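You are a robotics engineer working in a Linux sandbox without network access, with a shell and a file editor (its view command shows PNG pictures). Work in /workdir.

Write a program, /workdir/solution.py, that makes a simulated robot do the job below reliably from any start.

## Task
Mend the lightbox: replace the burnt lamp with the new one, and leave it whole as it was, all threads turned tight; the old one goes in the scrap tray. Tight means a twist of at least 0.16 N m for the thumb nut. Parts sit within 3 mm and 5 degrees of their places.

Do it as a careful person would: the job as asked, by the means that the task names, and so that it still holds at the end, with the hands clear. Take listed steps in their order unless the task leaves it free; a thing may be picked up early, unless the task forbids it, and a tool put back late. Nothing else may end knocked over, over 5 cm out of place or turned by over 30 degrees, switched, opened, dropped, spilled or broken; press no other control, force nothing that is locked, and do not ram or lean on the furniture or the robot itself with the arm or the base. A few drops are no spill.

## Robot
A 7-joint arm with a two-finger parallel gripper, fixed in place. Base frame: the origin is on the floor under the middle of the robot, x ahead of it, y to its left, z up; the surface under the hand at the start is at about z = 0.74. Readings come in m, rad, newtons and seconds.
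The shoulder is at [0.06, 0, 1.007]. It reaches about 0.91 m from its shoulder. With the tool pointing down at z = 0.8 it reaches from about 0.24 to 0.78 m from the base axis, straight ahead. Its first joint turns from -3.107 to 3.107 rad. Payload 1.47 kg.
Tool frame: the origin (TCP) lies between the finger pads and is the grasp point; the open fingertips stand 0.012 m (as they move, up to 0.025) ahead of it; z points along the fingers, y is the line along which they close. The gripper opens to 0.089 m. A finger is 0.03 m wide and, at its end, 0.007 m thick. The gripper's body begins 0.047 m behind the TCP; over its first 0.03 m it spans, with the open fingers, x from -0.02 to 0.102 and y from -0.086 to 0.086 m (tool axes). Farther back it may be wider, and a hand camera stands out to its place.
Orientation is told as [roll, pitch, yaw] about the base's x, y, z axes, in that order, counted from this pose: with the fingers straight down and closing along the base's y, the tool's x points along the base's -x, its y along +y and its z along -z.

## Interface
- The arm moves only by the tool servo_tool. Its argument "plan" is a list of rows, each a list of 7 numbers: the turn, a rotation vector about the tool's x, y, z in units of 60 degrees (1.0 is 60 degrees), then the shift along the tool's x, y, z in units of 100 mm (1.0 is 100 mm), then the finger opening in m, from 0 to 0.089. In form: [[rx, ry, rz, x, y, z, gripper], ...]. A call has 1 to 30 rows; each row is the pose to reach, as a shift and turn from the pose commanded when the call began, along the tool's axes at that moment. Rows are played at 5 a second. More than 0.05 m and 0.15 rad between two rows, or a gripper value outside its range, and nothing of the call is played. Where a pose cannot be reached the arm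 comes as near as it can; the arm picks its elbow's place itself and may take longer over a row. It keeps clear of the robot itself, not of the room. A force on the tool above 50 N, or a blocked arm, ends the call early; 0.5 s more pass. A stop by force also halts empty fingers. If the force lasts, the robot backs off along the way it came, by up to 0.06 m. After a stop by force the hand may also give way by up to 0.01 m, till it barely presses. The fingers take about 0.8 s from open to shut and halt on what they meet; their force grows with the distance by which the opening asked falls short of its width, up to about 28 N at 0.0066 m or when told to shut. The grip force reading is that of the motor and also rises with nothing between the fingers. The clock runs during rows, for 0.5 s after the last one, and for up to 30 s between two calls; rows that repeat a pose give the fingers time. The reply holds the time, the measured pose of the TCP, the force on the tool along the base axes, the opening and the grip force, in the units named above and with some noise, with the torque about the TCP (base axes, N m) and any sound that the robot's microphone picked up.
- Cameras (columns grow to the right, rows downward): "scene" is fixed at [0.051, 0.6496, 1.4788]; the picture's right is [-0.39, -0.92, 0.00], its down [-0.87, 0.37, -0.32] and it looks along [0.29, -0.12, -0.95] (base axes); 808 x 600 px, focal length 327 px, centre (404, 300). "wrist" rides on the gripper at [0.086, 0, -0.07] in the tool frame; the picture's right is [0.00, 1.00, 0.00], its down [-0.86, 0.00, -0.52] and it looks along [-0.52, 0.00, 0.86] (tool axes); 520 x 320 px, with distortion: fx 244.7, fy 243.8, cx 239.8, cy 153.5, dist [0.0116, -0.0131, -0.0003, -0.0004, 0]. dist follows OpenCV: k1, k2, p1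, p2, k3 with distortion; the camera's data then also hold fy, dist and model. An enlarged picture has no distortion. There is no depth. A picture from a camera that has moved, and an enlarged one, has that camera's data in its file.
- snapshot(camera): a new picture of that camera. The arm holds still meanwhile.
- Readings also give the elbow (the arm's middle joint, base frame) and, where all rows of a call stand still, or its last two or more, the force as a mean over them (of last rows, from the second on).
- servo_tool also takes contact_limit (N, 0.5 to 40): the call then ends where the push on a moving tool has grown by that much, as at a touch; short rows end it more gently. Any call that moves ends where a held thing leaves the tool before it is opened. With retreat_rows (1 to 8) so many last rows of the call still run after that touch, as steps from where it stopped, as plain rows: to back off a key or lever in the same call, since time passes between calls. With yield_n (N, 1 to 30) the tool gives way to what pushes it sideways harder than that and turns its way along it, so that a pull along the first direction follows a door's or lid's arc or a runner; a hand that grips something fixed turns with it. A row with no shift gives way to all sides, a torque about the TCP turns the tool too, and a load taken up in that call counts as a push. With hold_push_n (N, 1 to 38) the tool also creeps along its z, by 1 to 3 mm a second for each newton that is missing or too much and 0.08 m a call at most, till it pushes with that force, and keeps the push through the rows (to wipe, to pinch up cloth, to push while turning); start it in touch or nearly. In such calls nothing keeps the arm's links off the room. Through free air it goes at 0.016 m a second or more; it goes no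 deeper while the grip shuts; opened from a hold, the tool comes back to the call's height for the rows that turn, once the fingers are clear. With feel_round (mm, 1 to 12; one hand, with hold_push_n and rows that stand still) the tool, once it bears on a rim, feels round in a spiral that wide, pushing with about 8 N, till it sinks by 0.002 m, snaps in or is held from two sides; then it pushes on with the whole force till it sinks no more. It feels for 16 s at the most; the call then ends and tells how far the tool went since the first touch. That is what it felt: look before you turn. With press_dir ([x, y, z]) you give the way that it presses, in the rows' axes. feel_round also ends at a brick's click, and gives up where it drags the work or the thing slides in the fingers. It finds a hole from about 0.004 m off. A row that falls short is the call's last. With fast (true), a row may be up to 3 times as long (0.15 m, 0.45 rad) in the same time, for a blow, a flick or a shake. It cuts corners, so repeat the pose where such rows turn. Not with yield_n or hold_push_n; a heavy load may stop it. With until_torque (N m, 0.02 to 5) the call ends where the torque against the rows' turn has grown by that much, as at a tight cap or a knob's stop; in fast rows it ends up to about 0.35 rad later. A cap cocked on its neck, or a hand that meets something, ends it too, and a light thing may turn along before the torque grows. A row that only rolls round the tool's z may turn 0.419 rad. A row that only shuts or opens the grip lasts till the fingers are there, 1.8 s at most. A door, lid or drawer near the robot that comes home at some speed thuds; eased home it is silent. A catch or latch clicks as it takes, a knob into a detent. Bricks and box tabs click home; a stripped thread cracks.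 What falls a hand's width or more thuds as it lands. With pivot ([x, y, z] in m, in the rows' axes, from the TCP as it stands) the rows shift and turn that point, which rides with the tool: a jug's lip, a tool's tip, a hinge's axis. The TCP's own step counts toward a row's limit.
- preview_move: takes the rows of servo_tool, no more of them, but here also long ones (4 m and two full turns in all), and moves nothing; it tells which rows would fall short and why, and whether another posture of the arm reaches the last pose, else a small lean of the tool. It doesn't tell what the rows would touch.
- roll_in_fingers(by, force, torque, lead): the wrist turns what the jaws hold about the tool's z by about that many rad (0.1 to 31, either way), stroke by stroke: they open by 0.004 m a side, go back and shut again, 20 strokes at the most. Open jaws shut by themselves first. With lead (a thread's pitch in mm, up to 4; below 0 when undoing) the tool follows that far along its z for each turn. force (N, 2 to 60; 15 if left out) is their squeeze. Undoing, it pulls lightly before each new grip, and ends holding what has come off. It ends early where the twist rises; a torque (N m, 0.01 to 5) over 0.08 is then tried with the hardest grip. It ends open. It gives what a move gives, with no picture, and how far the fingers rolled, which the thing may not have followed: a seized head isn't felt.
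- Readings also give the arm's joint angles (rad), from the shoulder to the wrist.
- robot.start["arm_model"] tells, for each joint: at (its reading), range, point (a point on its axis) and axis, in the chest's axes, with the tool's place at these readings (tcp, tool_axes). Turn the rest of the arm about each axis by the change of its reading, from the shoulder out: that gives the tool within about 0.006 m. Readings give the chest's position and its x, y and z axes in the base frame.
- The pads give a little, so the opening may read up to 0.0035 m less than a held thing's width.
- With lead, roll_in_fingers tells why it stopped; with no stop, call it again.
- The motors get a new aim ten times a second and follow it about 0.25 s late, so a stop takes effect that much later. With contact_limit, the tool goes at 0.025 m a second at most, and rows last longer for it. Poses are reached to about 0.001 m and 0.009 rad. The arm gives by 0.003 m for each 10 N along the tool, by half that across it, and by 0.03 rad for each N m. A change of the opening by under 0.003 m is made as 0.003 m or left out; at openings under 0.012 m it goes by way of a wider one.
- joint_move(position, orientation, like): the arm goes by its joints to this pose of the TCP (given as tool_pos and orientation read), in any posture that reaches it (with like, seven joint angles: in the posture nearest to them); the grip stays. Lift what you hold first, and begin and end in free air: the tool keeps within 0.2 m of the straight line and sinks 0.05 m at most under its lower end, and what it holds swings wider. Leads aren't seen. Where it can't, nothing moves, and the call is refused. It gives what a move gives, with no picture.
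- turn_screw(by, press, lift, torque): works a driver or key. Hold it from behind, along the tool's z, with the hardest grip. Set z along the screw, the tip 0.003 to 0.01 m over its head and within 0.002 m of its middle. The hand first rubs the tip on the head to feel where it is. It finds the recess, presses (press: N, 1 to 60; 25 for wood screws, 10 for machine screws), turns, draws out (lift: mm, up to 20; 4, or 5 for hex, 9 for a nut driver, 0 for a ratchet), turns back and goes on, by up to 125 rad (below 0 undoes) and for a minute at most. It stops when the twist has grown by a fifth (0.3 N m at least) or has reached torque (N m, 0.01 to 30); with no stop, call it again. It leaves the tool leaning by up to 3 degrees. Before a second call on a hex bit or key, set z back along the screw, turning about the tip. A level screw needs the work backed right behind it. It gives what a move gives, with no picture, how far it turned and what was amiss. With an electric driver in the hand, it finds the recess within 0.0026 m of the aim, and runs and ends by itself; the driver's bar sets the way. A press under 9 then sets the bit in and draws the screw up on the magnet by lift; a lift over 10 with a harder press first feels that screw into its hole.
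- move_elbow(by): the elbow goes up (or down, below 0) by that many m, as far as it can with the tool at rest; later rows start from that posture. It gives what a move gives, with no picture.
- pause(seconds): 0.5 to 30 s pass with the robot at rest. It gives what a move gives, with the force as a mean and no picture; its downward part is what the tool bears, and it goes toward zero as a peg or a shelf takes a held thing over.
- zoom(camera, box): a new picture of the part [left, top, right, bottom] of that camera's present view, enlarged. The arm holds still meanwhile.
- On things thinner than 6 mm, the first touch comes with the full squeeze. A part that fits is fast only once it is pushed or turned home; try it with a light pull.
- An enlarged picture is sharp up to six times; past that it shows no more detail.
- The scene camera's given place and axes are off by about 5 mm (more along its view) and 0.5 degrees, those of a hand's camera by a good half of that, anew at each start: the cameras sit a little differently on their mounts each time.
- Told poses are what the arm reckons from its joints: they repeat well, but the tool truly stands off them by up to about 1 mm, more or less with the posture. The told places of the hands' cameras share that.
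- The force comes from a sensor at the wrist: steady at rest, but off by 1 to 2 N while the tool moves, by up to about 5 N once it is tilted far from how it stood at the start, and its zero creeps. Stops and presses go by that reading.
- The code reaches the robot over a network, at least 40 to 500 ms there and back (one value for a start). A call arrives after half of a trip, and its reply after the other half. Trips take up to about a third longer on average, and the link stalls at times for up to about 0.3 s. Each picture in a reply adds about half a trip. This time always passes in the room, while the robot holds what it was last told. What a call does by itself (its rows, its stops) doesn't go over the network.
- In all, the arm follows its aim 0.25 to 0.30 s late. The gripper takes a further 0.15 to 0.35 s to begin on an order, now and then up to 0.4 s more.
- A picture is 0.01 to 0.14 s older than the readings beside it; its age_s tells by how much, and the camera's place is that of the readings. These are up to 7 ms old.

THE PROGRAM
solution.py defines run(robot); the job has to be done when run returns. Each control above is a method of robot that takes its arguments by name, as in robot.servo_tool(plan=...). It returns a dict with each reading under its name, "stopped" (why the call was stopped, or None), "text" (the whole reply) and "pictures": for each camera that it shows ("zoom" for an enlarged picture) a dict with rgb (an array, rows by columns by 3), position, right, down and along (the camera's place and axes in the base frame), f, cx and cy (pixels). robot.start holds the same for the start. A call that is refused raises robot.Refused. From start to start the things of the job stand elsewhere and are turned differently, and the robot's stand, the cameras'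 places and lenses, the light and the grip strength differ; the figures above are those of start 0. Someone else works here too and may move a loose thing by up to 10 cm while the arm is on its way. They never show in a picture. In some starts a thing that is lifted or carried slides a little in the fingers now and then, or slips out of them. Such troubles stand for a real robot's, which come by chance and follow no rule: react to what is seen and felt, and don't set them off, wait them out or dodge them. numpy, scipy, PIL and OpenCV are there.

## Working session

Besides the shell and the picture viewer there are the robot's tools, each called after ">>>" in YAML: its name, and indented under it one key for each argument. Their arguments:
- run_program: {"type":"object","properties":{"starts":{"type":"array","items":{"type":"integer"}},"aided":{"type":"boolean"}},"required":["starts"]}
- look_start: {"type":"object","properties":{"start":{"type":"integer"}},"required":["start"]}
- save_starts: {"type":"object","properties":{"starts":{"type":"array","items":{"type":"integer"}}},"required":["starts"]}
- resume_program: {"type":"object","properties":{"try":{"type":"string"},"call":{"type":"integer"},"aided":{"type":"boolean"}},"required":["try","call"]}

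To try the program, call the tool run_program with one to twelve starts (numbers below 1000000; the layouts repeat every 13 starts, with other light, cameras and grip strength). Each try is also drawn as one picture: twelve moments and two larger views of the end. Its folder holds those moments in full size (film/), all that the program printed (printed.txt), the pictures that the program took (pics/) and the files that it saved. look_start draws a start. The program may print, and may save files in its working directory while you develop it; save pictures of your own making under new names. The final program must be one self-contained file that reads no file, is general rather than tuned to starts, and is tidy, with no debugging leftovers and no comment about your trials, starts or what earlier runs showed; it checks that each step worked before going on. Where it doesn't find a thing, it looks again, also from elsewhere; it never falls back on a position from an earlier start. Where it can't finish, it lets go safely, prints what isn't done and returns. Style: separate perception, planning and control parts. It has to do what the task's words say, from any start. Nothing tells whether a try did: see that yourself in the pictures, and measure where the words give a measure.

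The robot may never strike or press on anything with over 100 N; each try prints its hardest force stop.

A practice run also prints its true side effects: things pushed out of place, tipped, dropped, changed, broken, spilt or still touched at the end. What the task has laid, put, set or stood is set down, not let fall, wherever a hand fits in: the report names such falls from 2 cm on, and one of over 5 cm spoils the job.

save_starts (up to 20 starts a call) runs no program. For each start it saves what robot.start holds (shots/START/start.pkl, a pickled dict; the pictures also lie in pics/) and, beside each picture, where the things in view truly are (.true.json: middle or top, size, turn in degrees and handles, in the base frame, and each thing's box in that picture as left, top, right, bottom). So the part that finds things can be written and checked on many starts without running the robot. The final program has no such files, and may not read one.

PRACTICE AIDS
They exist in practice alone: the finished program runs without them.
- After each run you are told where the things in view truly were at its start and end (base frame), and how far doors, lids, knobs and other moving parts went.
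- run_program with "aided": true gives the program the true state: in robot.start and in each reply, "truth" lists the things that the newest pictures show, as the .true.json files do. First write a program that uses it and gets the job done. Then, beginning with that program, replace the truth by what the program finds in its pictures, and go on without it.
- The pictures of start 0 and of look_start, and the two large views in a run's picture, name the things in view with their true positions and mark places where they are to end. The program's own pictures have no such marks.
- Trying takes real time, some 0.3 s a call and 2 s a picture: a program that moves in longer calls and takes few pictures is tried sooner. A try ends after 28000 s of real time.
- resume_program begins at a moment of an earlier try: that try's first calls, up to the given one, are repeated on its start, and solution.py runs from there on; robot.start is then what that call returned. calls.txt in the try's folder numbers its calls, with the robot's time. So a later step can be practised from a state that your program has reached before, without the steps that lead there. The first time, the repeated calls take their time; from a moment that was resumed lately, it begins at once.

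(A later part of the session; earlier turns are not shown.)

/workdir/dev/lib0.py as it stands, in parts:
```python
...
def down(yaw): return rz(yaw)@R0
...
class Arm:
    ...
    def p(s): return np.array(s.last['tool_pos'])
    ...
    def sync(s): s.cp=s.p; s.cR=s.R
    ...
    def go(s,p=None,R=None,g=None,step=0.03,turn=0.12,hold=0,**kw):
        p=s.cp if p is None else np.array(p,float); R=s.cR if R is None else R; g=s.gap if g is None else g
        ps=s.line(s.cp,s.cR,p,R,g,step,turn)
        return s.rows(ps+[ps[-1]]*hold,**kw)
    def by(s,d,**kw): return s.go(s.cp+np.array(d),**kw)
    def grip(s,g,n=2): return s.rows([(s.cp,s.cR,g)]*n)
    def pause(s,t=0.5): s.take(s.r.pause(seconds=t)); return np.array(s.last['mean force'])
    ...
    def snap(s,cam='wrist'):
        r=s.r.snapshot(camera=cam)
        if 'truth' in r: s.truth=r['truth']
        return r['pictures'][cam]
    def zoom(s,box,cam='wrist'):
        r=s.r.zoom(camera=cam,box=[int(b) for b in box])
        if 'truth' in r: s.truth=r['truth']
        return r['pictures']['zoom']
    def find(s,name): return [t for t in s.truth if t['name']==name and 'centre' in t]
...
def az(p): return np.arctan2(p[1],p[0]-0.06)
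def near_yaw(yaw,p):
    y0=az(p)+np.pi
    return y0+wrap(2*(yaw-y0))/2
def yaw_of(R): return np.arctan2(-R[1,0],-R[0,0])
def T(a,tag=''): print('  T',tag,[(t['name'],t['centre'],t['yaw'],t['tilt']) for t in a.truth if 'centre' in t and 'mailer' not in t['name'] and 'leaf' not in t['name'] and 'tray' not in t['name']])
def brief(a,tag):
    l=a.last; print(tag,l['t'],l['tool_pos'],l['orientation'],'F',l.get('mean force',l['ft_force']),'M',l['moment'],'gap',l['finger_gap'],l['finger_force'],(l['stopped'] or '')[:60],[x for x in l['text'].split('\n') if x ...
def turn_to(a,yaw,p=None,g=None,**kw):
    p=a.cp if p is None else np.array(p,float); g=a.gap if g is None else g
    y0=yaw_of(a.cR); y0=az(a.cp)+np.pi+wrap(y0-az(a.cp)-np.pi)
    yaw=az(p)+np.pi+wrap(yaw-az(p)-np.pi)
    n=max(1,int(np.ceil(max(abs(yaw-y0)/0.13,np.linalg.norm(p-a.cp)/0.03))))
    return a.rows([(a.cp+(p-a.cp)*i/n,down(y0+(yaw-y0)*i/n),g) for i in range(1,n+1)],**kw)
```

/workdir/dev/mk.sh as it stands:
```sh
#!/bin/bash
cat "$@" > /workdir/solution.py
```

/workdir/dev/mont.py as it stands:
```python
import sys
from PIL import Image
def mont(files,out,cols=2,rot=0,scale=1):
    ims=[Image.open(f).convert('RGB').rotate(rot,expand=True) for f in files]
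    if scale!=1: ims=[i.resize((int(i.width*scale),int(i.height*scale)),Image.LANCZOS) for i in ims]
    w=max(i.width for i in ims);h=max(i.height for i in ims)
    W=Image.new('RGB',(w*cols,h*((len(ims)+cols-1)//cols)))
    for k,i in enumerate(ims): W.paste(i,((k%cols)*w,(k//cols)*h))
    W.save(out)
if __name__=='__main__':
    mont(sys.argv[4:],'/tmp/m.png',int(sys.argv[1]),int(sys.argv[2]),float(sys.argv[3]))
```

```bash
cd /workdir; cat runs/008*/printed.txt | cut -c1-420 | grep -v '^st[2-8]' | head -70;  python3 dev/mont.py 3 180 1 $(ls runs/008*/pics/*.png | tail -n 12)
```

```text
ik [ 0.4494  0.2523  0.      1.8321 -0.      1.0572  0.0692] 5.497687413915269e-07
st0 12.9 [0.6261, 0.337, 0.812] [0.0, 0.002, 2.105] F [0.0, 0.2, -0.2] M [0.0, -0.02, 0.0] gap 0.0356 0.1  []
st1 18.3 [0.6265, 0.3374, 0.8128] [0.0, -0.002, 2.105] F [0.3, 0.3, 0.0] M [-0.03, 0.03, 0.02] gap 0.0356 0.1  []
st9 61.2 [0.6263, 0.3371, 0.8163] [0.002, 0.0, 2.105] F [-0.1, -0.2, -0.4] M [0.02, -0.02, 0.0] gap 0.0356 0.0  []
pull10 64.9 [0.6256, 0.3367, 0.8168] [0.002, 0.0, -1.035] F [0.25, -0.16, -4.22] M [0.09, -0.03, 0.0] gap 0.0256 28.0  []
st10 68.0 [0.6262, 0.3366, 0.8174] [0.002, 0.003, 2.1] F [0.2, 0.2, -0.1] M [-0.03, 0.04, 0.0] gap 0.0356 0.1  []
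pull11 71.7 [0.6258, 0.337, 0.8176] [0.002, 0.002, -1.031] F [0.42, -0.13, -4.16] M [0.09, -0.03, 0.01] gap 0.0256 27.6  []
st11 74.8 [0.6261, 0.3369, 0.8173] [-0.003, -0.004, 2.107] F [0.3, -0.1, -0.3] M [0.02, 0.05, 0.01] gap 0.0356 0.1  []
pull12 78.7 [0.6258, 0.3369, 0.8199] [0.002, 0.003, -1.035] F [0.17, -0.39, -0.5] M [0.05, 0.02, 0.0] gap 0.0256 27.8  []
lift 80.8 [0.6257, 0.3374, 0.8507] [0.002, 0.005, -1.035] F [0.2, -0.3, -0.7] M [0.03, 0.05, 0.0] gap 0.0256 27.9  []
  T  [('lightbox housing', [0.643, 0.233, 0.768], -81.0, 0), ('new lamp', [0.722, 0.03, 0.75], -154.0, 0), ('sign face', [0.643, 0.233, 0.765], -81.0, 0), ('face frame', [0.643, 0.233, 0.779], -81.0, 0), ('thumb nut', [0.625, 0.338, 0.83], 102.0, 0), ('thumb nut', [0.66, 0.128, 0.791], -81.0, 0)]
set 88.5 [0.6002, 0.0302, 0.765] [0.0, 0.002, -3.081] F [0.2, -0.3, 0.0] M [0.05, 0.03, 0.0] gap 0.0252 27.3 stopped in row 8: the force on the tool changed by as much a []
  T  [('lightbox housing', [0.643, 0.233, 0.768], -81.0, 0), ('new lamp', [0.722, 0.03, 0.75], -154.0, 0), ('sign face', [0.643, 0.233, 0.765], -81.0, 0), ('face frame', [0.643, 0.233, 0.779], -81.0, 0), ('thumb nut', [0.6, 0.031, 0.747], -13.0, 0), ('thumb nut', [0.66, 0.128, 0.791], -81.0, 0)]
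st0 100.7 [0.6601, 0.1285, 0.8118] [0.002, 0.0, 1.775] F [0.3, -0.1, 0.1] M [0.02, 0.05, 0.01] gap 0.036 0.1  []
st1 106.0 [0.6606, 0.1275, 0.8117] [0.004, 0.0, 1.777] F [-0.2, -0.5, -0.3] M [0.06, -0.02, 0.0] gap 0.036 0.1  []
st9 147.8 [0.6601, 0.1274, 0.8157] [0.005, 0.0, 1.775] F [0.0, -0.4, -0.2] M [0.06, 0.01, 0.0] gap 0.0356 0.1  []
pull10 151.4 [0.66, 0.1273, 0.816] [0.0, -0.004, -1.367] F [0.12, -0.21, -1.99] M [0.02, -0.01, 0.01] gap 0.0252 27.8  []
st10 154.7 [0.6601, 0.1276, 0.8169] [0.0, -0.003, 1.775] F [0.0, 0.0, 0.0] M [0.01, 0.0, -0.01] gap 0.0351 0.1  []
pull11 158.8 [0.6598, 0.1273, 0.8173] [-0.002, -0.004, -1.365] F [0.25, -0.21, -4.0] M [0.02, -0.03, 0.02] gap 0.0252 28.4  []
st11 161.9 [0.661, 0.1281, 0.818] [0.002, 0.0, 1.771] F [0.3, 0.0, -0.1] M [0.02, 0.02, 0.01] gap 0.0364 0.1  []
pull12 166.0 [0.6603, 0.1277, 0.8194] [-0.002, 0.002, -1.365] F [0.24, -0.4, -0.32] M [0.06, 0.04, -0.01] gap 0.0252 27.7  []
lift 168.1 [0.6608, 0.127, 0.8502] [0.0, 0.002, -1.365] F [0.2, -0.5, -0.2] M [0.08, 0.01, -0.02] gap 0.0252 28.2  []
  T  [('lightbox housing', [0.643, 0.233, 0.768], -81.0, 0), ('new lamp', [0.722, 0.03, 0.75], -154.0, 0), ('sign face', [0.643, 0.233, 0.765], -81.0, 0), ('face frame', [0.643, 0.233, 0.779], -81.0, 0), ('thumb nut', [0.6, 0.031, 0.747], -13.0, 0), ('thumb nut', [0.66, 0.128, 0.83], 89.0, 0)]
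set 175.4 [0.5497, -0.0199, 0.7672] [0.0, -0.002, 3.098] F [0.1, -0.2, 0.4] M [0.04, 0.02, 0.0] gap 0.0252 27.6 stopped in row 7: the force on the tool changed by as much a []
  T  [('lightbox housing', [0.643, 0.233, 0.768], -81.0, 0), ('new lamp', [0.722, 0.03, 0.75], -154.0, 0), ('sign face', [0.643, 0.233, 0.765], -81.0, 0), ('face frame', [0.643, 0.233, 0.779], -81.0, 0), ('thumb nut', [0.6, 0.031, 0.747], -13.0, 0), ('thumb nut', [0.549, -0.019, 0.747], -16.0, 0)]
  T  [('lightbox housing', [0.643, 0.233, 0.768], -81.0, 0), ('new lamp', [0.722, 0.03, 0.75], -154.0, 0), ('sign face', [0.643, 0.233, 0.765], -81.0, 0), ('face frame', [0.643, 0.233, 0.779], -81.0, 0), ('thumb nut', [0.6, 0.031, 0.747], -13.0, 0), ('thumb nut', [0.549, -0.019, 0.747], -16.0, 0)]
at frame 183.7 [0.6437, 0.2328, 0.7984] [-0.005, 0.0, -1.417] F [0.3, -0.2, 0.0] M [0.03, 0.05, 0.0] gap 0.0752 0.0  []
grip 186.1 [0.6434, 0.2325, 0.7985] [-0.004, 0.0, -1.417] F [0.0, -0.26, 0.29] M [0.11, 0.03, 0.0] gap 0.056 28.2  []
lift5 188.2 [0.6435, 0.2324, 0.8035] [-0.004, 0.0, -1.417] F [0.08, -0.2, -0.89] M [0.01, 0.0, 0.0] gap 0.056 27.5  []
lift 191.3 [0.6433, 0.2328, 0.8386] [-0.004, 0.0, -1.419] F [0.05, -0.2, -0.82] M [0.0, 0.05, 0.0] gap 0.056 27.7  []
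  T  [('lightbox housing', [0.643, 0.233, 0.768], -81.0, 0), ('new lamp', [0.722, 0.03, 0.75], -154.0, 0), ('sign face', [0.643, 0.233, 0.765], -81.0, 0), ('face frame', [0.643, 0.233, 0.819], -81.0, 0), ('thumb nut', [0.6, 0.031, 0.747], -13.0, 0), ('thumb nut', [0.549, -0.019, 0.747], -16.0, 0)]
set 197.2 [0.4601, 0.1203, 0.7648] [-0.004, 0.002, -1.419] F [-0.1, -0.6, 0.9] M [0.24, 0.01, 0.02] gap 0.056 27.8 stopped in row 7: the force on the tool changed by as much a []
  T  [('lightbox housing', [0.643, 0.233, 0.768], -81.0, 0), ('new lamp', [0.722, 0.03, 0.75], -154.0, 0), ('sign face', [0.643, 0.233, 0.765], -81.0, 0), ('face frame', [0.46, 0.121, 0.745], -81.0, 0), ('thumb nut', [0.6, 0.031, 0.747], -13.0, 0), ('thumb nut', [0.549, -0.019, 0.747], -16.0, 0)]
  T  [('lightbox housing', [0.643, 0.233, 0.768], -81.0, 0), ('new lamp', [0.722, 0.03, 0.75], -154.0, 0), ('sign face', [0.643, 0.233, 0.765], -81.0, 0), ('face frame', [0.46, 0.121, 0.745], -81.0, 0), ('thumb nut', [0.6, 0.031, 0.747], -13.0, 0), ('thumb nut', [0.549, -0.019, 0.747], -16.0, 0)]
at face 204.3 [0.6426, 0.2334, 0.7826] [0.007, -0.003, -1.408] F [-0.3, -0.5, 0.0] M [0.07, -0.03, 0.01] gap 0.0752 0.0  []
grip 206.8 [0.6426, 0.2334, 0.7826] [0.007, -0.001, -1.41] F [0.05, -0.42, 0.2] M [0.06, -0.02, -0.01] gap 0.0519 27.8  []
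lift5 208.9 [0.6422, 0.2335, 0.7869] [0.007, -0.001, -1.41] F [-0.1, -0.5, -1.27] M [0.07, -0.01, -0.01] gap 0.0519 27.9  []
lift 213.1 [0.6423, 0.2334, 0.8424] [0.007, -0.001, -1.41] F [0.23, -0.34, -1.12] M [0.04, 0.04, 0.0] gap 0.0519 27.8  []
  T  [('lightbox housing', [0.643, 0.233, 0.768], -81.0, 0), ('new lamp', [0.722, 0.03, 0.75], -154.0, 0), ('sign face', [0.642, 0.233, 0.824], -81.0, 0), ('face frame', [0.46, 0.121, 0.745], -81.0, 0), ('thumb nut', [0.6, 0.031, 0.747], -13.0, 0), ('thumb nut', [0.549, -0.019, 0.747], -16.0, 0)]
set 218.0 [0.5451, 0.1699, 0.7669] [0.004, -0.002, -1.411] F [-0.5, -0.4, -0.2] M [-0.08, -0.07, -0.02] gap 0.0519 28.2 stopped in row 6: the force on the tool changed by as much a []
  T  [('lightbox housing', [0.643, 0.233, 0.768], -81.0, 0), ('new lamp', [0.722, 0.03, 0.75], -154.0, 0), ('sign face', [0.545, 0.169, 0.749], -81.0, 0), ('face frame', [0.46, 0.121, 0.745], -81.0, 0), ('thumb nut', [0.6, 0.031, 0.747], -13.0, 0), ('thumb nut', [0.549, -0.019, 0.747], -16.0, 0), ('burnt lamp', [0.643, 0.233, 0.754], -81.0, 0)]
  T  [('lightbox housing', [0.643, 0.233, 0.768], -81.0, 0), ('new lamp', [0.722, 0.03, 0.75], -154.0, 0), ('sign face', [0.545, 0.169, 0.749], -81.0, 0), ('face frame', [0.46, 0.121, 0.745], -81.0, 0), ('thumb nut', [0.6, 0.031, 0.747], -13.0, 0), ('thumb nut', [0.549, -0.019, 0.747], -16.0, 0), ('burnt lamp', [0.643, 0.233, 0.754], -81.0, 0)]
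   T lightbox housing [0.643, 0.233, 0.768] [0.284, 0.064, 0.056] -81.0 0 [0.74, 0.796]
   T new lamp [0.722, 0.03, 0.75] [0.15, 0.018, 0.02] -154.0 0 [0.74, 0.76]
   T sign face [0.545, 0.169, 0.749] [0.24, 0.052, 0.018] -81.0 0 [0.74, 0.758]
   T face frame [0.46, 0.121, 0.745] [0.244, 0.056, 0.01] -81.0 0 [0.74, 0.75]
   T thumb nut [0.6, 0.031, 0.747] [0.026, 0.026, 0.014] -13.0 0 [0.74, 0.754]
   T thumb nut [0.549, -0.019, 0.747] [0.026, 0.026, 0.014] -16.0 0 [0.74, 0.754]
   T burnt lamp [0.643, 0.233, 0.754] [0.15, 0.018, 0.02] -81.0 0 [0.744, 0.764]
   T leaflet [0.815, 0.447, 0.873] [0.42, 0.193, 0.265] -34.0 0 [0.74, 1.005]
   T scrap tray [0.384, 0.349, 0.752] [0.09, 0.2, 0.025] -45.0 0 [0.74, 0.765]
```

View /tmp/m.png

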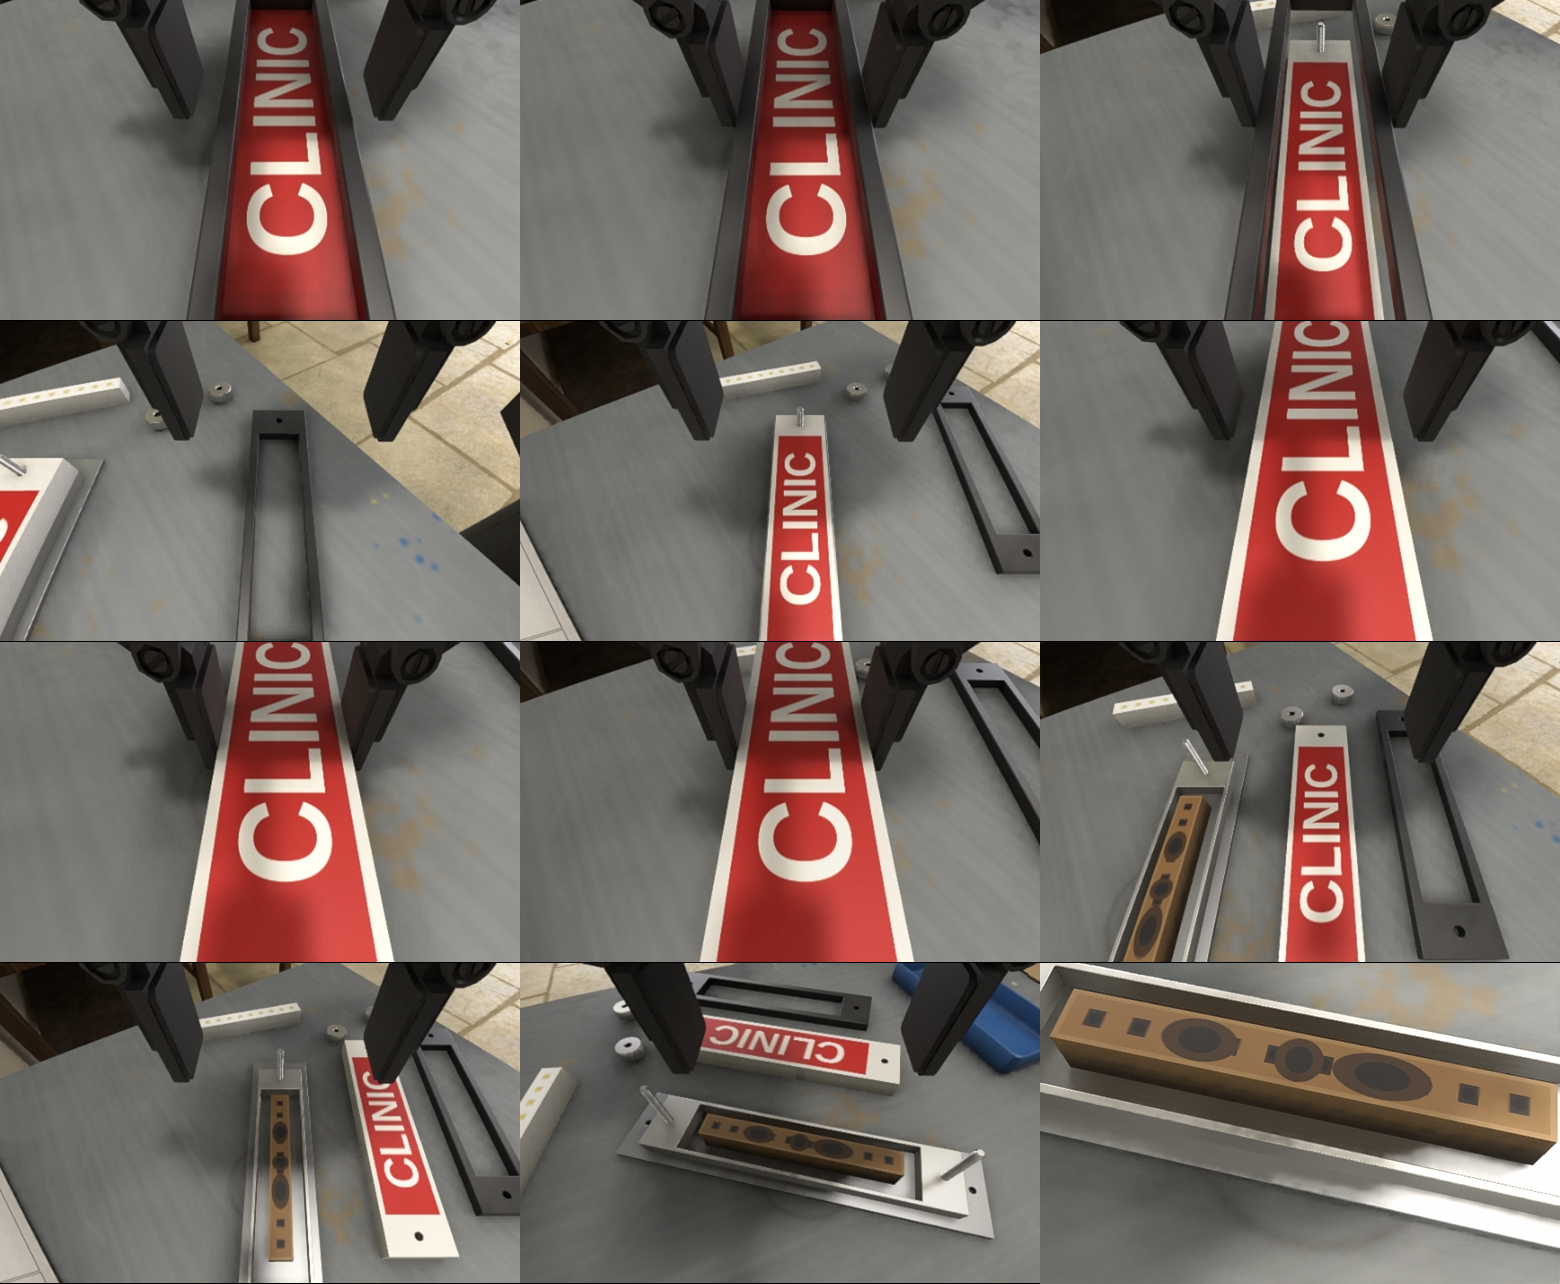

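```bash
cd /workdir/dev; cat > e2.py <<'E'
def setdown(a,p,yaw,zc,g):
    turn_to(a,yaw,[p[0],p[1],a.cp[2]]); a.go([p[0],p[1],zc+0.008]); a.by([0,0,-0.016],step=0.002,contact_limit=2); brief(a,'set')
    a.grip(g,1); a.go([p[0],p[1],0.87])
def run(robot):
    a=Arm(robot)
    c=np.array([0.643,0.233,0.754]); y=near_yaw(np.radians(-81),c)
    turn_to(a,y,[c[0],c[1],0.84],0.03)
    a.go([c[0],c[1],0.7825],hold=2); brief(a,'at lamp'); a.snap()
    a.grip(0.0); brief(a,'grip')
    for i in range(5):
        a.by([0,0,0.002],step=0.002,hold=2); brief(a,'lift')
    a.by([0,0,0.07],step=0.01,hold=2); brief(a,'lift'); a.snap(); T(a)
    turn_to(a,y,[0.384,0.349,0.85]); 
    setdown(a,[0.384,0.349],near_yaw(np.radians(45),[0.384,0.349]),0.7825,0.03); a.snap(); T(a)
    turn_to(a,y,[c[0],c[1],0.90],0.089); a.snap()
    turn_to(a,y+np.pi/2,[c[0]-0.02,c[1],0.86],0.089); a.snap(); a.zoom([100,70,230,150]); a.zoom([250,70,380,150])
    turn_to(a,y+np.pi,[c[0],c[1],0.90],0.089); a.snap()
    l=np.array([0.722,0.03,0.75]); yl=near_yaw(np.radians(-154),l)
    turn_to(a,yl,[l[0],l[1],0.86],0.04); a.snap()
    a.go([l[0],l[1],0.7785],hold=2); brief(a,'at new'); a.grip(0.0); brief(a,'grip')
    a.by([0,0,0.06],hold=2); brief(a,'lift'); a.snap()
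    turn_to(a,y,[c[0],c[1],0.84]); a.go([c[0],c[1],0.80],hold=2); brief(a,'over'); a.snap(); T(a)
E
./mk.sh lib0.py e2.py; tail -2 ../runs/008*/calls.txt
```

```text
85 226.2 s snapshot
86 226.4 s zoom
```

>>> resume_program:
  try: "008_start3"
  call: 84
  aided: true

```text
start 3: the program ran to its end; ended at 283 s after 36 calls; force stops 0; side effects: lb lamp is still touched; picture: runs/009_start3/film.png
truly, at the start (base frame, m): lightbox housing middle [0.643, 0.233, 0.768], turned -81.0 degrees; new lamp middle [0.722, 0.03, 0.75], turned -154.0 degrees; sign face middle [0.643, 0.233, 0.765], turned -81.0 degrees; face frame middle [0.643, 0.233, 0.779], turned -81.0 degrees; thumb nut middle [0.626, 0.337, 0.791], turned -81.0 degrees; thumb nut middle [0.66, 0.128, 0.791], turned -81.0 degrees; scrap tray top [0.384, 0.349, 0.744], turned -45.0 degrees; scrap tray middle [0.384, 0.349, 0.752], turned -45.0 degrees
truly, at the end (base frame, m): lightbox housing middle [0.643, 0.233, 0.768], turned -81.0 degrees; new lamp middle [0.642, 0.234, 0.771], turned -81.0 degrees; sign face middle [0.575, 0.175, 0.749], turned -81.0 degrees; face frame middle [0.46, 0.121, 0.745], turned -81.0 degrees; thumb nut middle [0.6, 0.031, 0.747], turned -13.0 degrees; thumb nut middle [0.549, -0.019, 0.747], turned -16.0 degrees; burnt lamp middle [0.383, 0.349, 0.754], turned -135.0 degrees; scrap tray top [0.384, 0.349, 0.744], turned -45.0 degrees; leaflet middle [0.815, 0.447, 0.873], turned -34.0 degrees; scrap tray middle [0.384, 0.349, 0.752], turned -45.0 degrees
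truly, parts that move: brown mailer right inner wall turns from 90 (shut) to 0 (open) degrees: 0 at the start, 0 to 0 on the way, 0 at the end; brown mailer right wall top turns from 90 (shut) to 0 (open) degrees: 0 at the start, 0 to 0 on the way, 0 at the end; brown mailer right outer wall turns from 90 (shut) to 0 (open) degrees: 0 at the start, 0 to 0 on the way, 0 at the end; brown mailer right back ear turns from 90 (shut) to 0 (open) degrees: 0 at the start, 0 to 0 on the way, 0 at the end; brown mailer right front ear turns from 90 (shut) to 0 (open) degrees: -0 at the start, -0 to -0 on the way, -0 at the end; brown mailer front wall turns from 90 (shut) to 0 (open) degrees: 0 at the start, 0 to 0 on the way, 0 at the end
2.3 [0.643, 0.2323, 0.7823] [0.004, -0.002, -1.417] F [-0.1, -0.22, 0.12] M [0.01, -0.03, 0.04] gap 0.0181 28.3  []
lift 233.8 [0.643, 0.2323, 0.7841] [0.004, -0.002, -1.417] F [0.47, -0.21, -0.86] M [0.0, 0.0, 0.05] gap 0.0181 27.8  []
lift 235.3 [0.643, 0.2324, 0.7861] [0.004, 0.0, -1.417] F [0.06, -0.34, -0.8] M [0.04, -0.01, 0.03] gap 0.0181 27.9  []
lift 236.8 [0.6429, 0.2322, 0.788] [0.004, 0.0, -1.417] F [-0.11, -0.35, -0.52] M [0.06, -0.01, 0.03] gap 0.0181 27.7  []
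lift 238.3 [0.6429, 0.2321, 0.7901] [0.004, 0.0, -1.417] F [-0.18, -0.18, -0.58] M [0.0, 0.0, 0.02] gap 0.0181 28.5  []
lift 239.8 [0.643, 0.2321, 0.7919] [0.004, 0.0, -1.419] F [-0.19, -0.18, -0.47] M [0.03, -0.03, 0.0] gap 0.0181 28.0  []
lift 242.5 [0.6433, 0.2322, 0.8623] [0.004, 0.0, -1.419] F [-0.22, -0.3, -0.34] M [0.03, -0.02, -0.01] gap 0.0181 27.9  []
  T  [('lightbox housing', [0.643, 0.233, 0.768], -81.0, 0), ('new lamp', [0.722, 0.03, 0.75], -154.0, 0), ('sign face', [0.575, 0.175, 0.749], -81.0, 0), ('face frame', [0.46, 0.121, 0.745], -81.0, 0), ('thumb nut', [0.6, 0.031, 0.747], -13.0, 0), ('thumb nut', [0.549, -0.019, 0.747], -16.0, 0), ('burnt lamp', [0.643, 0.233, 0.834], -81.0, 0)]
set 250.6 [0.385, 0.3498, 0.7825] [0.0, 0.0, -2.358] F [-0.2, -0.1, -0.2] M [-0.01, -0.06, 0.0] gap 0.0181 28.4 stopped in row 6: the force on the tool changed by as much a []
  T  [('lightbox housing', [0.643, 0.233, 0.768], -81.0, 0), ('new lamp', [0.722, 0.03, 0.75], -154.0, 0), ('sign face', [0.575, 0.175, 0.749], -81.0, 0), ('face frame', [0.46, 0.121, 0.745], -81.0, 0), ('thumb nut', [0.6, 0.031, 0.747], -13.0, 0), ('thumb nut', [0.549, -0.019, 0.747], -16.0, 0), ('burnt lamp', [0.383, 0.349, 0.754], -135.0, 0)]
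at new 275.0 [0.7213, 0.0287, 0.7801] [0.0, 0.001, -2.688] F [0.21, -0.01, -0.23] M [-0.03, -0.01, 0.01] gap 0.0405 0.0  []
grip 276.7 [0.7212, 0.0287, 0.7802] [0.0, 0.001, -2.688] F [-0.05, -0.02, 0.13] M [0.0, -0.07, 0.0] gap 0.0181 27.5  []
lift 278.4 [0.7205, 0.0291, 0.8404] [0.0, 0.001, -2.688] F [-0.19, -0.04, -0.25] M [-0.02, 0.03, 0.0] gap 0.0181 27.9  []
over 282.8 [0.642, 0.232, 0.8015] [0.005, -0.002, -1.417] F [0.33, 0.34, -0.67] M [-0.05, 0.01, 0.0] gap 0.0181 28.0  []
  T  [('lightbox housing', [0.643, 0.233, 0.768], -81.0, 0), ('new lamp', [0.642, 0.234, 0.771], -81.0, 0), ('sign face', [0.575, 0.175, 0.749], -81.0, 0), ('face frame', [0.46, 0.121, 0.745], -81.0, 0), ('thumb nut', [0.6, 0.031, 0.747], -13.0, 0), ('thumb nut', [0.549, -0.019, 0.747], -16.0, 0)]
```

```bash
cd /workdir; cat runs/009*/printed.txt | cut -c1-160 | grep -v '  T' | head -12;  python3 dev/mont.py 3 180 1 $(ls runs/009*/pics/*.png | tail -n 11)
```

```text
at lamp 230.4 [0.6429, 0.2322, 0.782] [0.002, -0.002, -1.419] F [0.26, -0.24, -0.14] M [0.05, -0.01, -0.01] gap 0.0295 0.0  []
grip 232.3 [0.643, 0.2323, 0.7823] [0.004, -0.002, -1.417] F [-0.1, -0.22, 0.12] M [0.01, -0.03, 0.04] gap 0.0181 28.3  []
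lift 233.8 [0.643, 0.2323, 0.7841] [0.004, -0.002, -1.417] F [0.47, -0.21, -0.86] M [0.0, 0.0, 0.05] gap 0.0181 27.8  []
lift 235.3 [0.643, 0.2324, 0.7861] [0.004, 0.0, -1.417] F [0.06, -0.34, -0.8] M [0.04, -0.01, 0.03] gap 0.0181 27.9  []
lift 236.8 [0.6429, 0.2322, 0.788] [0.004, 0.0, -1.417] F [-0.11, -0.35, -0.52] M [0.06, -0.01, 0.03] gap 0.0181 27.7  []
lift 238.3 [0.6429, 0.2321, 0.7901] [0.004, 0.0, -1.417] F [-0.18, -0.18, -0.58] M [0.0, 0.0, 0.02] gap 0.0181 28.5  []
lift 239.8 [0.643, 0.2321, 0.7919] [0.004, 0.0, -1.419] F [-0.19, -0.18, -0.47] M [0.03, -0.03, 0.0] gap 0.0181 28.0  []
lift 242.5 [0.6433, 0.2322, 0.8623] [0.004, 0.0, -1.419] F [-0.22, -0.3, -0.34] M [0.03, -0.02, -0.01] gap 0.0181 27.9  []
set 250.6 [0.385, 0.3498, 0.7825] [0.0, 0.0, -2.358] F [-0.2, -0.1, -0.2] M [-0.01, -0.06, 0.0] gap 0.0181 28.4 stopped in row 6: the force on the tool changed 
at new 275.0 [0.7213, 0.0287, 0.7801] [0.0, 0.001, -2.688] F [0.21, -0.01, -0.23] M [-0.03, -0.01, 0.01] gap 0.0405 0.0  []
grip 276.7 [0.7212, 0.0287, 0.7802] [0.0, 0.001, -2.688] F [-0.05, -0.02, 0.13] M [0.0, -0.07, 0.0] gap 0.0181 27.5  []
lift 278.4 [0.7205, 0.0291, 0.8404] [0.0, 0.001, -2.688] F [-0.19, -0.04, -0.25] M [-0.02, 0.03, 0.0] gap 0.0181 27.9  []
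```

View /tmp/m.png

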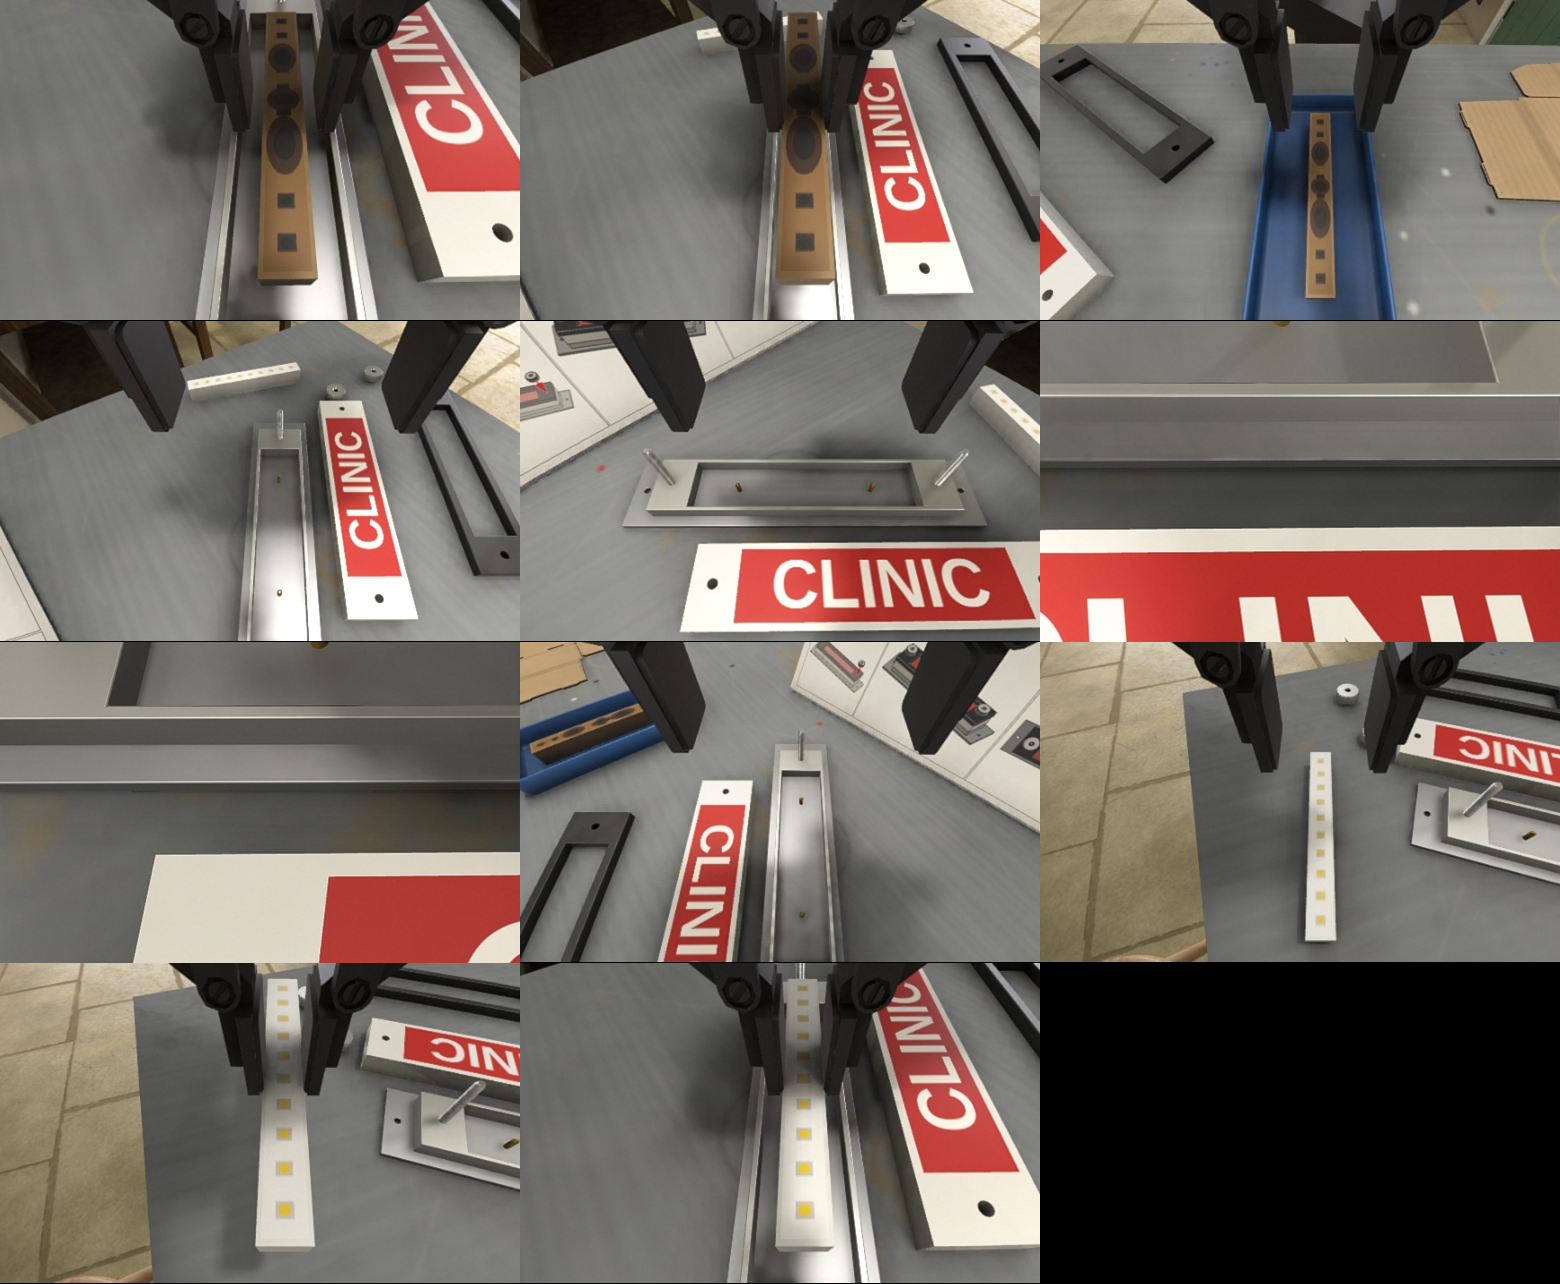

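```bash
cd /workdir/dev; cat > e2.py <<'E'
def run(robot):
    a=Arm(robot)
    y=yaw_of(a.cR); u=np.array([np.cos(y),np.sin(y),0]); v=np.array([-u[1],u[0],0])
    base=a.cp+[0.001,-0.0005,0]; base[2]=0.797
    for du,dv in [(0,0),(1,0),(2,0),(3,0),(-1,0),(-2,0),(-3,0),(0,1),(0,2),(0,3),(0,-1),(0,-2),(0,-3),(0,0)]:
        p=base+u*du/1000+v*dv/1000
        a.go(p+[0,0,0.004],down(y)); a.go(p,hold=1); p0=a.p
        l0=a.find('new lamp')[0]['centre']
        a.go([p[0],p[1],0.778],step=0.002,contact_limit=3)
        print(du,dv,'meas',(np.array([(p0-base)@u,(p0-base)@v])*1000).round(1),'z',a.p[2],a.last['ft_force'],'l0',l0,'l',a.find('new lamp')[0]['centre'],a.find('new lamp')[0]['tilt'],'h',a.find('lightbox housing')[0]['centre'])
        a.go([a.cp[0],a.cp[1],0.80],step=0.005)
E
./mk.sh lib0.py e2.py; tail -2 ../runs/009*/calls.txt
```

```text
119 282.8 s servo_tool
120 283.0 s snapshot
```

>>> resume_program:
  try: "009_start3"
  call: 119
  aided: true

```text
start 3: the program ran to its end; ended at 350 s after 56 calls; force stops 0; side effects: lb lamp is still touched; picture: runs/010_start3/film.png
truly, at the start (base frame, m): lightbox housing middle [0.643, 0.233, 0.768], turned -81.0 degrees; new lamp middle [0.722, 0.03, 0.75], turned -154.0 degrees; sign face middle [0.643, 0.233, 0.765], turned -81.0 degrees; face frame middle [0.643, 0.233, 0.779], turned -81.0 degrees; thumb nut middle [0.626, 0.337, 0.791], turned -81.0 degrees; thumb nut middle [0.66, 0.128, 0.791], turned -81.0 degrees; scrap tray top [0.384, 0.349, 0.744], turned -45.0 degrees; scrap tray middle [0.384, 0.349, 0.752], turned -45.0 degrees
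truly, at the end (base frame, m): lightbox housing middle [0.642, 0.233, 0.768], turned -81.0 degrees; new lamp middle [0.642, 0.233, 0.77], turned -81.0 degrees; sign face middle [0.575, 0.175, 0.749], turned -81.0 degrees; face frame middle [0.46, 0.121, 0.745], turned -81.0 degrees; thumb nut middle [0.6, 0.031, 0.747], turned -13.0 degrees; thumb nut middle [0.549, -0.019, 0.747], turned -16.0 degrees; burnt lamp middle [0.383, 0.349, 0.754], turned -135.0 degrees; scrap tray top [0.384, 0.349, 0.744], turned -45.0 degrees; leaflet middle [0.815, 0.447, 0.873], turned -34.0 degrees; scrap tray middle [0.384, 0.349, 0.752], turned -45.0 degrees
0 0 meas [ 0.1 -0.3] z 0.7845 [0.0, -0.7, 0.6] l0 [0.643, 0.233, 0.767] l [0.643, 0.233, 0.754] 0 h [0.643, 0.233, 0.768]
1 0 meas [1.  0.3] z 0.7841 [-0.9, 0.3, 0.5] l0 [0.643, 0.232, 0.767] l [0.643, 0.232, 0.754] 0 h [0.643, 0.233, 0.768]
2 0 meas [2.6 0.1] z 0.7953 [0.1, -0.2, 0.3] l0 [0.643, 0.231, 0.767] l [0.644, 0.231, 0.765] 0 h [0.643, 0.233, 0.768]
3 0 meas [2.6 0.2] z 0.7955 [-0.2, -0.2, 0.3] l0 [0.643, 0.231, 0.767] l [0.644, 0.231, 0.765] 0 h [0.643, 0.233, 0.768]
-1 0 meas [-0.6 -0.8] z 0.7843 [0.1, 0.0, 1.0] l0 [0.642, 0.233, 0.766] l [0.643, 0.233, 0.754] 0 h [0.643, 0.233, 0.768]
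-2 0 meas [-2.6 -0.6] z 0.7952 [0.0, 0.2, 0.4] l0 [0.642, 0.236, 0.767] l [0.642, 0.236, 0.765] 0 h [0.642, 0.233, 0.768]
-3 0 meas [-2.6 -0.6] z 0.7952 [0.0, 0.2, 0.6] l0 [0.642, 0.235, 0.766] l [0.642, 0.236, 0.765] 0 h [0.642, 0.233, 0.768]
0 1 meas [-0.3  1.2] z 0.7949 [-0.2, 0.3, 0.8] l0 [0.644, 0.233, 0.767] l [0.644, 0.234, 0.765] 0 h [0.642, 0.233, 0.768]
0 2 meas [0.  1.5] z 0.7953 [0.0, 0.1, 0.6] l0 [0.645, 0.233, 0.767] l [0.645, 0.234, 0.765] 0 h [0.642, 0.233, 0.768]
0 3 meas [0.5 2.9] z 0.7952 [-0.2, -0.1, 0.6] l0 [0.646, 0.233, 0.766] l [0.646, 0.233, 0.765] 0 h [0.642, 0.233, 0.768]
0 -1 meas [ 0.4 -1.1] z 0.7842 [0.1, 0.1, 0.5] l0 [0.642, 0.233, 0.767] l [0.642, 0.233, 0.754] 0 h [0.642, 0.233, 0.768]
0 -2 meas [-0.1 -2.7] z 0.7944 [1.1, 0.1, 0.6] l0 [0.64, 0.233, 0.767] l [0.641, 0.233, 0.764] 0 h [0.642, 0.233, 0.768]
0 -3 meas [ 0.5 -3.5] z 0.7953 [0.0, 0.3, 0.4] l0 [0.64, 0.232, 0.767] l [0.64, 0.232, 0.765] 0 h [0.642, 0.233, 0.768]
0 0 meas [-0.2 -0.2] z 0.7936 [-0.5, -0.5, 0.4] l0 [0.643, 0.233, 0.767] l [0.643, 0.233, 0.763] 0 h [0.642, 0.233, 0.768]
```

```bash
cd /workdir/dev; cat > e2.py <<'E'
def insert(a,name,c,y,ztop,zhome,f=4):
    u=np.array([np.cos(y),np.sin(y),0]); v=np.array([-u[1],u[0],0])
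    turn_to(a,y,[c[0],c[1],a.cp[2]]); a.go([c[0],c[1],ztop+0.003],hold=1)
    a.snap()
    part=min(a.find(name),key=lambda t:np.linalg.norm(np.array(t['centre'])[:2]-c[:2]))
    off=np.array(c)-part['centre']; off[2]=0; base=a.p+off
    for du,dv in [(0,0),(1,0),(-1,0),(0,1),(0,-1)]:
        a.go(base+u*du/1000+v*dv/1000,hold=1)
        a.go([a.cp[0],a.cp[1],zhome-0.004],step=0.002,contact_limit=f); brief(a,name)
        if a.p[2]<zhome+0.002: return
        a.go([a.cp[0],a.cp[1],base[2]])
def pick(a,name,idx,z,g,y=None):
    t=a.find(name)[idx]; c=np.array(t['centre']); y=near_yaw(np.radians(t['yaw']),c) if y is None else y
    turn_to(a,y,[c[0],c[1],0.86],g); a.go([c[0],c[1],z],hold=1); a.grip(0.0); a.go([c[0],c[1],0.85],hold=2); brief(a,'picked')
def run(robot):
    a=Arm(robot)
    c=np.array([0.643,0.233,0]); y=near_yaw(np.radians(-81),c)
    insert(a,'new lamp',c,y,0.7955,0.784); a.grip(0.03); a.go([c[0],c[1],0.86]); a.snap()
    pick(a,'sign face',0,0.766,0.066)
    insert(a,'sign face',c,y,0.822,0.782); a.grip(0.066); a.go([c[0],c[1],0.86]); a.snap()
    pick(a,'face frame',0,0.7645,0.07)
    insert(a,'face frame',c,y,0.8205,0.7985); a.grip(0.07); a.go([c[0],c[1],0.86]); a.snap(); T(a)
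    h=np.array(a.find('lightbox housing')[0]['centre'])
    n=h+0.106*np.array([np.cos(y),np.sin(y),0])
    pick(a,'thumb nut',0,0.767,0.04,az(n)+np.pi+1.57)
    y0=az(n)+np.pi+1.57
    insert(a,'thumb nut',n,y0,0.823,0.817); T(a)
    p=a.p; a.sync()
    for i in range(14):
        rows=[(p.copy(),down(y0),0.0)]
        for j in range(1,23): rows.append((p-[0,0,0.0005*j/22],down(y0-np.pi*j/22),0.0))
        ok=a.rows(rows,until_torque=0.15); brief(a,'turn%d'%i); print(a.find('thumb nut')[0]['centre'],a.find('thumb nut')[0]['yaw'],a.find('lightbox housing')[0]['yaw'])
        if not ok: break
        p=p-[0,0,0.0005]
        rows=[(p,down(y0-np.pi),0.036)]
        for j in range(1,9): rows.append((p,down(y0-np.pi*(8-j)/8),0.036))
        a.rows(rows)
    a.pause(1); brief(a,'held')
E
./mk.sh lib0.py e2.py
```

```text
(no output)
```

>>> resume_program:
  try: "009_start3"
  call: 119
  aided: true

```text
start 3: the program ran to its end; ended at 384 s after 65 calls; force stops 0; side effects: lb nut0 is still touched; picture: runs/011_start3/film.png
truly, at the start (base frame, m): lightbox housing middle [0.643, 0.233, 0.768], turned -81.0 degrees; new lamp middle [0.722, 0.03, 0.75], turned -154.0 degrees; sign face middle [0.643, 0.233, 0.765], turned -81.0 degrees; face frame middle [0.643, 0.233, 0.779], turned -81.0 degrees; thumb nut middle [0.626, 0.337, 0.791], turned -81.0 degrees; thumb nut middle [0.66, 0.128, 0.791], turned -81.0 degrees; scrap tray top [0.384, 0.349, 0.744], turned -45.0 degrees; scrap tray middle [0.384, 0.349, 0.752], turned -45.0 degrees
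truly, at the end (base frame, m): lightbox housing middle [0.643, 0.233, 0.768], turned -81.0 degrees; sign face middle [0.643, 0.233, 0.765], turned -81.0 degrees; face frame middle [0.643, 0.233, 0.779], turned -81.0 degrees; thumb nut middle [0.659, 0.128, 0.797], turned -1.0 degrees; thumb nut middle [0.549, -0.019, 0.747], turned -16.0 degrees; burnt lamp middle [0.383, 0.349, 0.754], turned -135.0 degrees; scrap tray top [0.384, 0.349, 0.744], turned -45.0 degrees; leaflet middle [0.815, 0.447, 0.873], turned -34.0 degrees; scrap tray middle [0.384, 0.349, 0.752], turned -45.0 degrees
 [-0.3, -0.5, -1.0] M [0.05, 0.04, 0.04] gap 0.0519 27.8 stopped in row 3: the force on the tool changed by as much a []
sign face 333.8 [0.6427, 0.2333, 0.7848] [0.0, 0.003, -1.417] F [-0.7, 0.1, 2.6] M [-0.24, -0.04, -0.09] gap 0.0519 27.0 stopped in row 24: the force on the tool changed by as much  []
picked 345.7 [0.4601, 0.1218, 0.8501] [0.002, -0.005, -1.419] F [-0.21, -0.17, -0.3] M [0.03, 0.02, 0.0] gap 0.056 27.7  []
face frame 354.3 [0.6433, 0.2337, 0.798] [0.002, -0.007, -1.419] F [0.1, 0.1, 1.0] M [0.03, 0.01, 0.01] gap 0.056 26.9 stopped in row 15: the force on the tool changed by as much  []
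  T  [('lightbox housing', [0.643, 0.233, 0.768], -81.0, 0), ('new lamp', [0.643, 0.233, 0.754], -81.0, 0), ('sign face', [0.643, 0.234, 0.765], -81.0, 0), ('face frame', [0.643, 0.233, 0.779], -81.0, 0), ('thumb nut', [0.6, 0.031, 0.747], -13.0, 0), ('thumb nut', [0.549, -0.019, 0.747], -16.0, 0), ('burnt lamp', [0.383, 0.349, 0.754], -135.0, 0)]
picked 364.4 [0.6012, 0.0302, 0.8504] [-0.005, 0.003, -1.358] F [-0.05, 0.02, 0.35] M [-0.01, 0.02, 0.0] gap 0.026 27.7  []
thumb nut 370.1 [0.6612, 0.1277, 0.8233] [-0.002, 0.002, -1.358] F [0.4, -0.1, 0.3] M [-0.01, 0.05, 0.02] gap 0.026 27.6 stopped in row 5: the force on the tool changed by as much a []
thumb nut 373.4 [0.6591, 0.1267, 0.8226] [-0.003, 0.003, -1.356] F [0.5, 0.4, 0.3] M [0.03, 0.01, 0.0] gap 0.026 27.9 stopped in row 3: the force on the tool changed by as much a []
thumb nut 377.0 [0.6596, 0.1295, 0.8228] [-0.005, 0.003, -1.358] F [0.0, -0.4, 1.1] M [0.01, 0.03, 0.0] gap 0.026 28.2 stopped in row 5: the force on the tool changed by as much a []
thumb nut 380.9 [0.6594, 0.1274, 0.8166] [-0.005, 0.003, -1.358] F [0.2, 0.0, 0.4] M [0.04, 0.04, 0.01] gap 0.0256 27.6 stopped in row 7: the force on the tool changed by as much a []
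  T  [('lightbox housing', [0.643, 0.233, 0.768], -81.0, 0), ('new lamp', [0.643, 0.233, 0.754], -81.0, 0), ('sign face', [0.643, 0.233, 0.765], -81.0, 0), ('face frame', [0.643, 0.233, 0.779], -81.0, 0), ('thumb nut', [0.659, 0.128, 0.797], 2.0, 0), ('thumb nut', [0.549, -0.019, 0.747], -16.0, 0), ('burnt lamp', [0.383, 0.349, 0.754], -135.0, 0)]
turn0 382.1 [0.6595, 0.1275, 0.8165] [-0.002, 0.0, -1.412] F [0.3, -0.3, 0.2] M [0.02, 0.11, 0.0] gap 0.0256 27.5 stopped in row 3: the torque grew by the amount asked; the c []
[0.659, 0.128, 0.797] -1.0 -81.0
held 383.8 [0.6595, 0.1275, 0.8165] [-0.004, 0.0, -1.41] F [1.2, -0.02, 0.41] M [0.0, 0.14, 0.03] gap 0.0256 27.9  []
```

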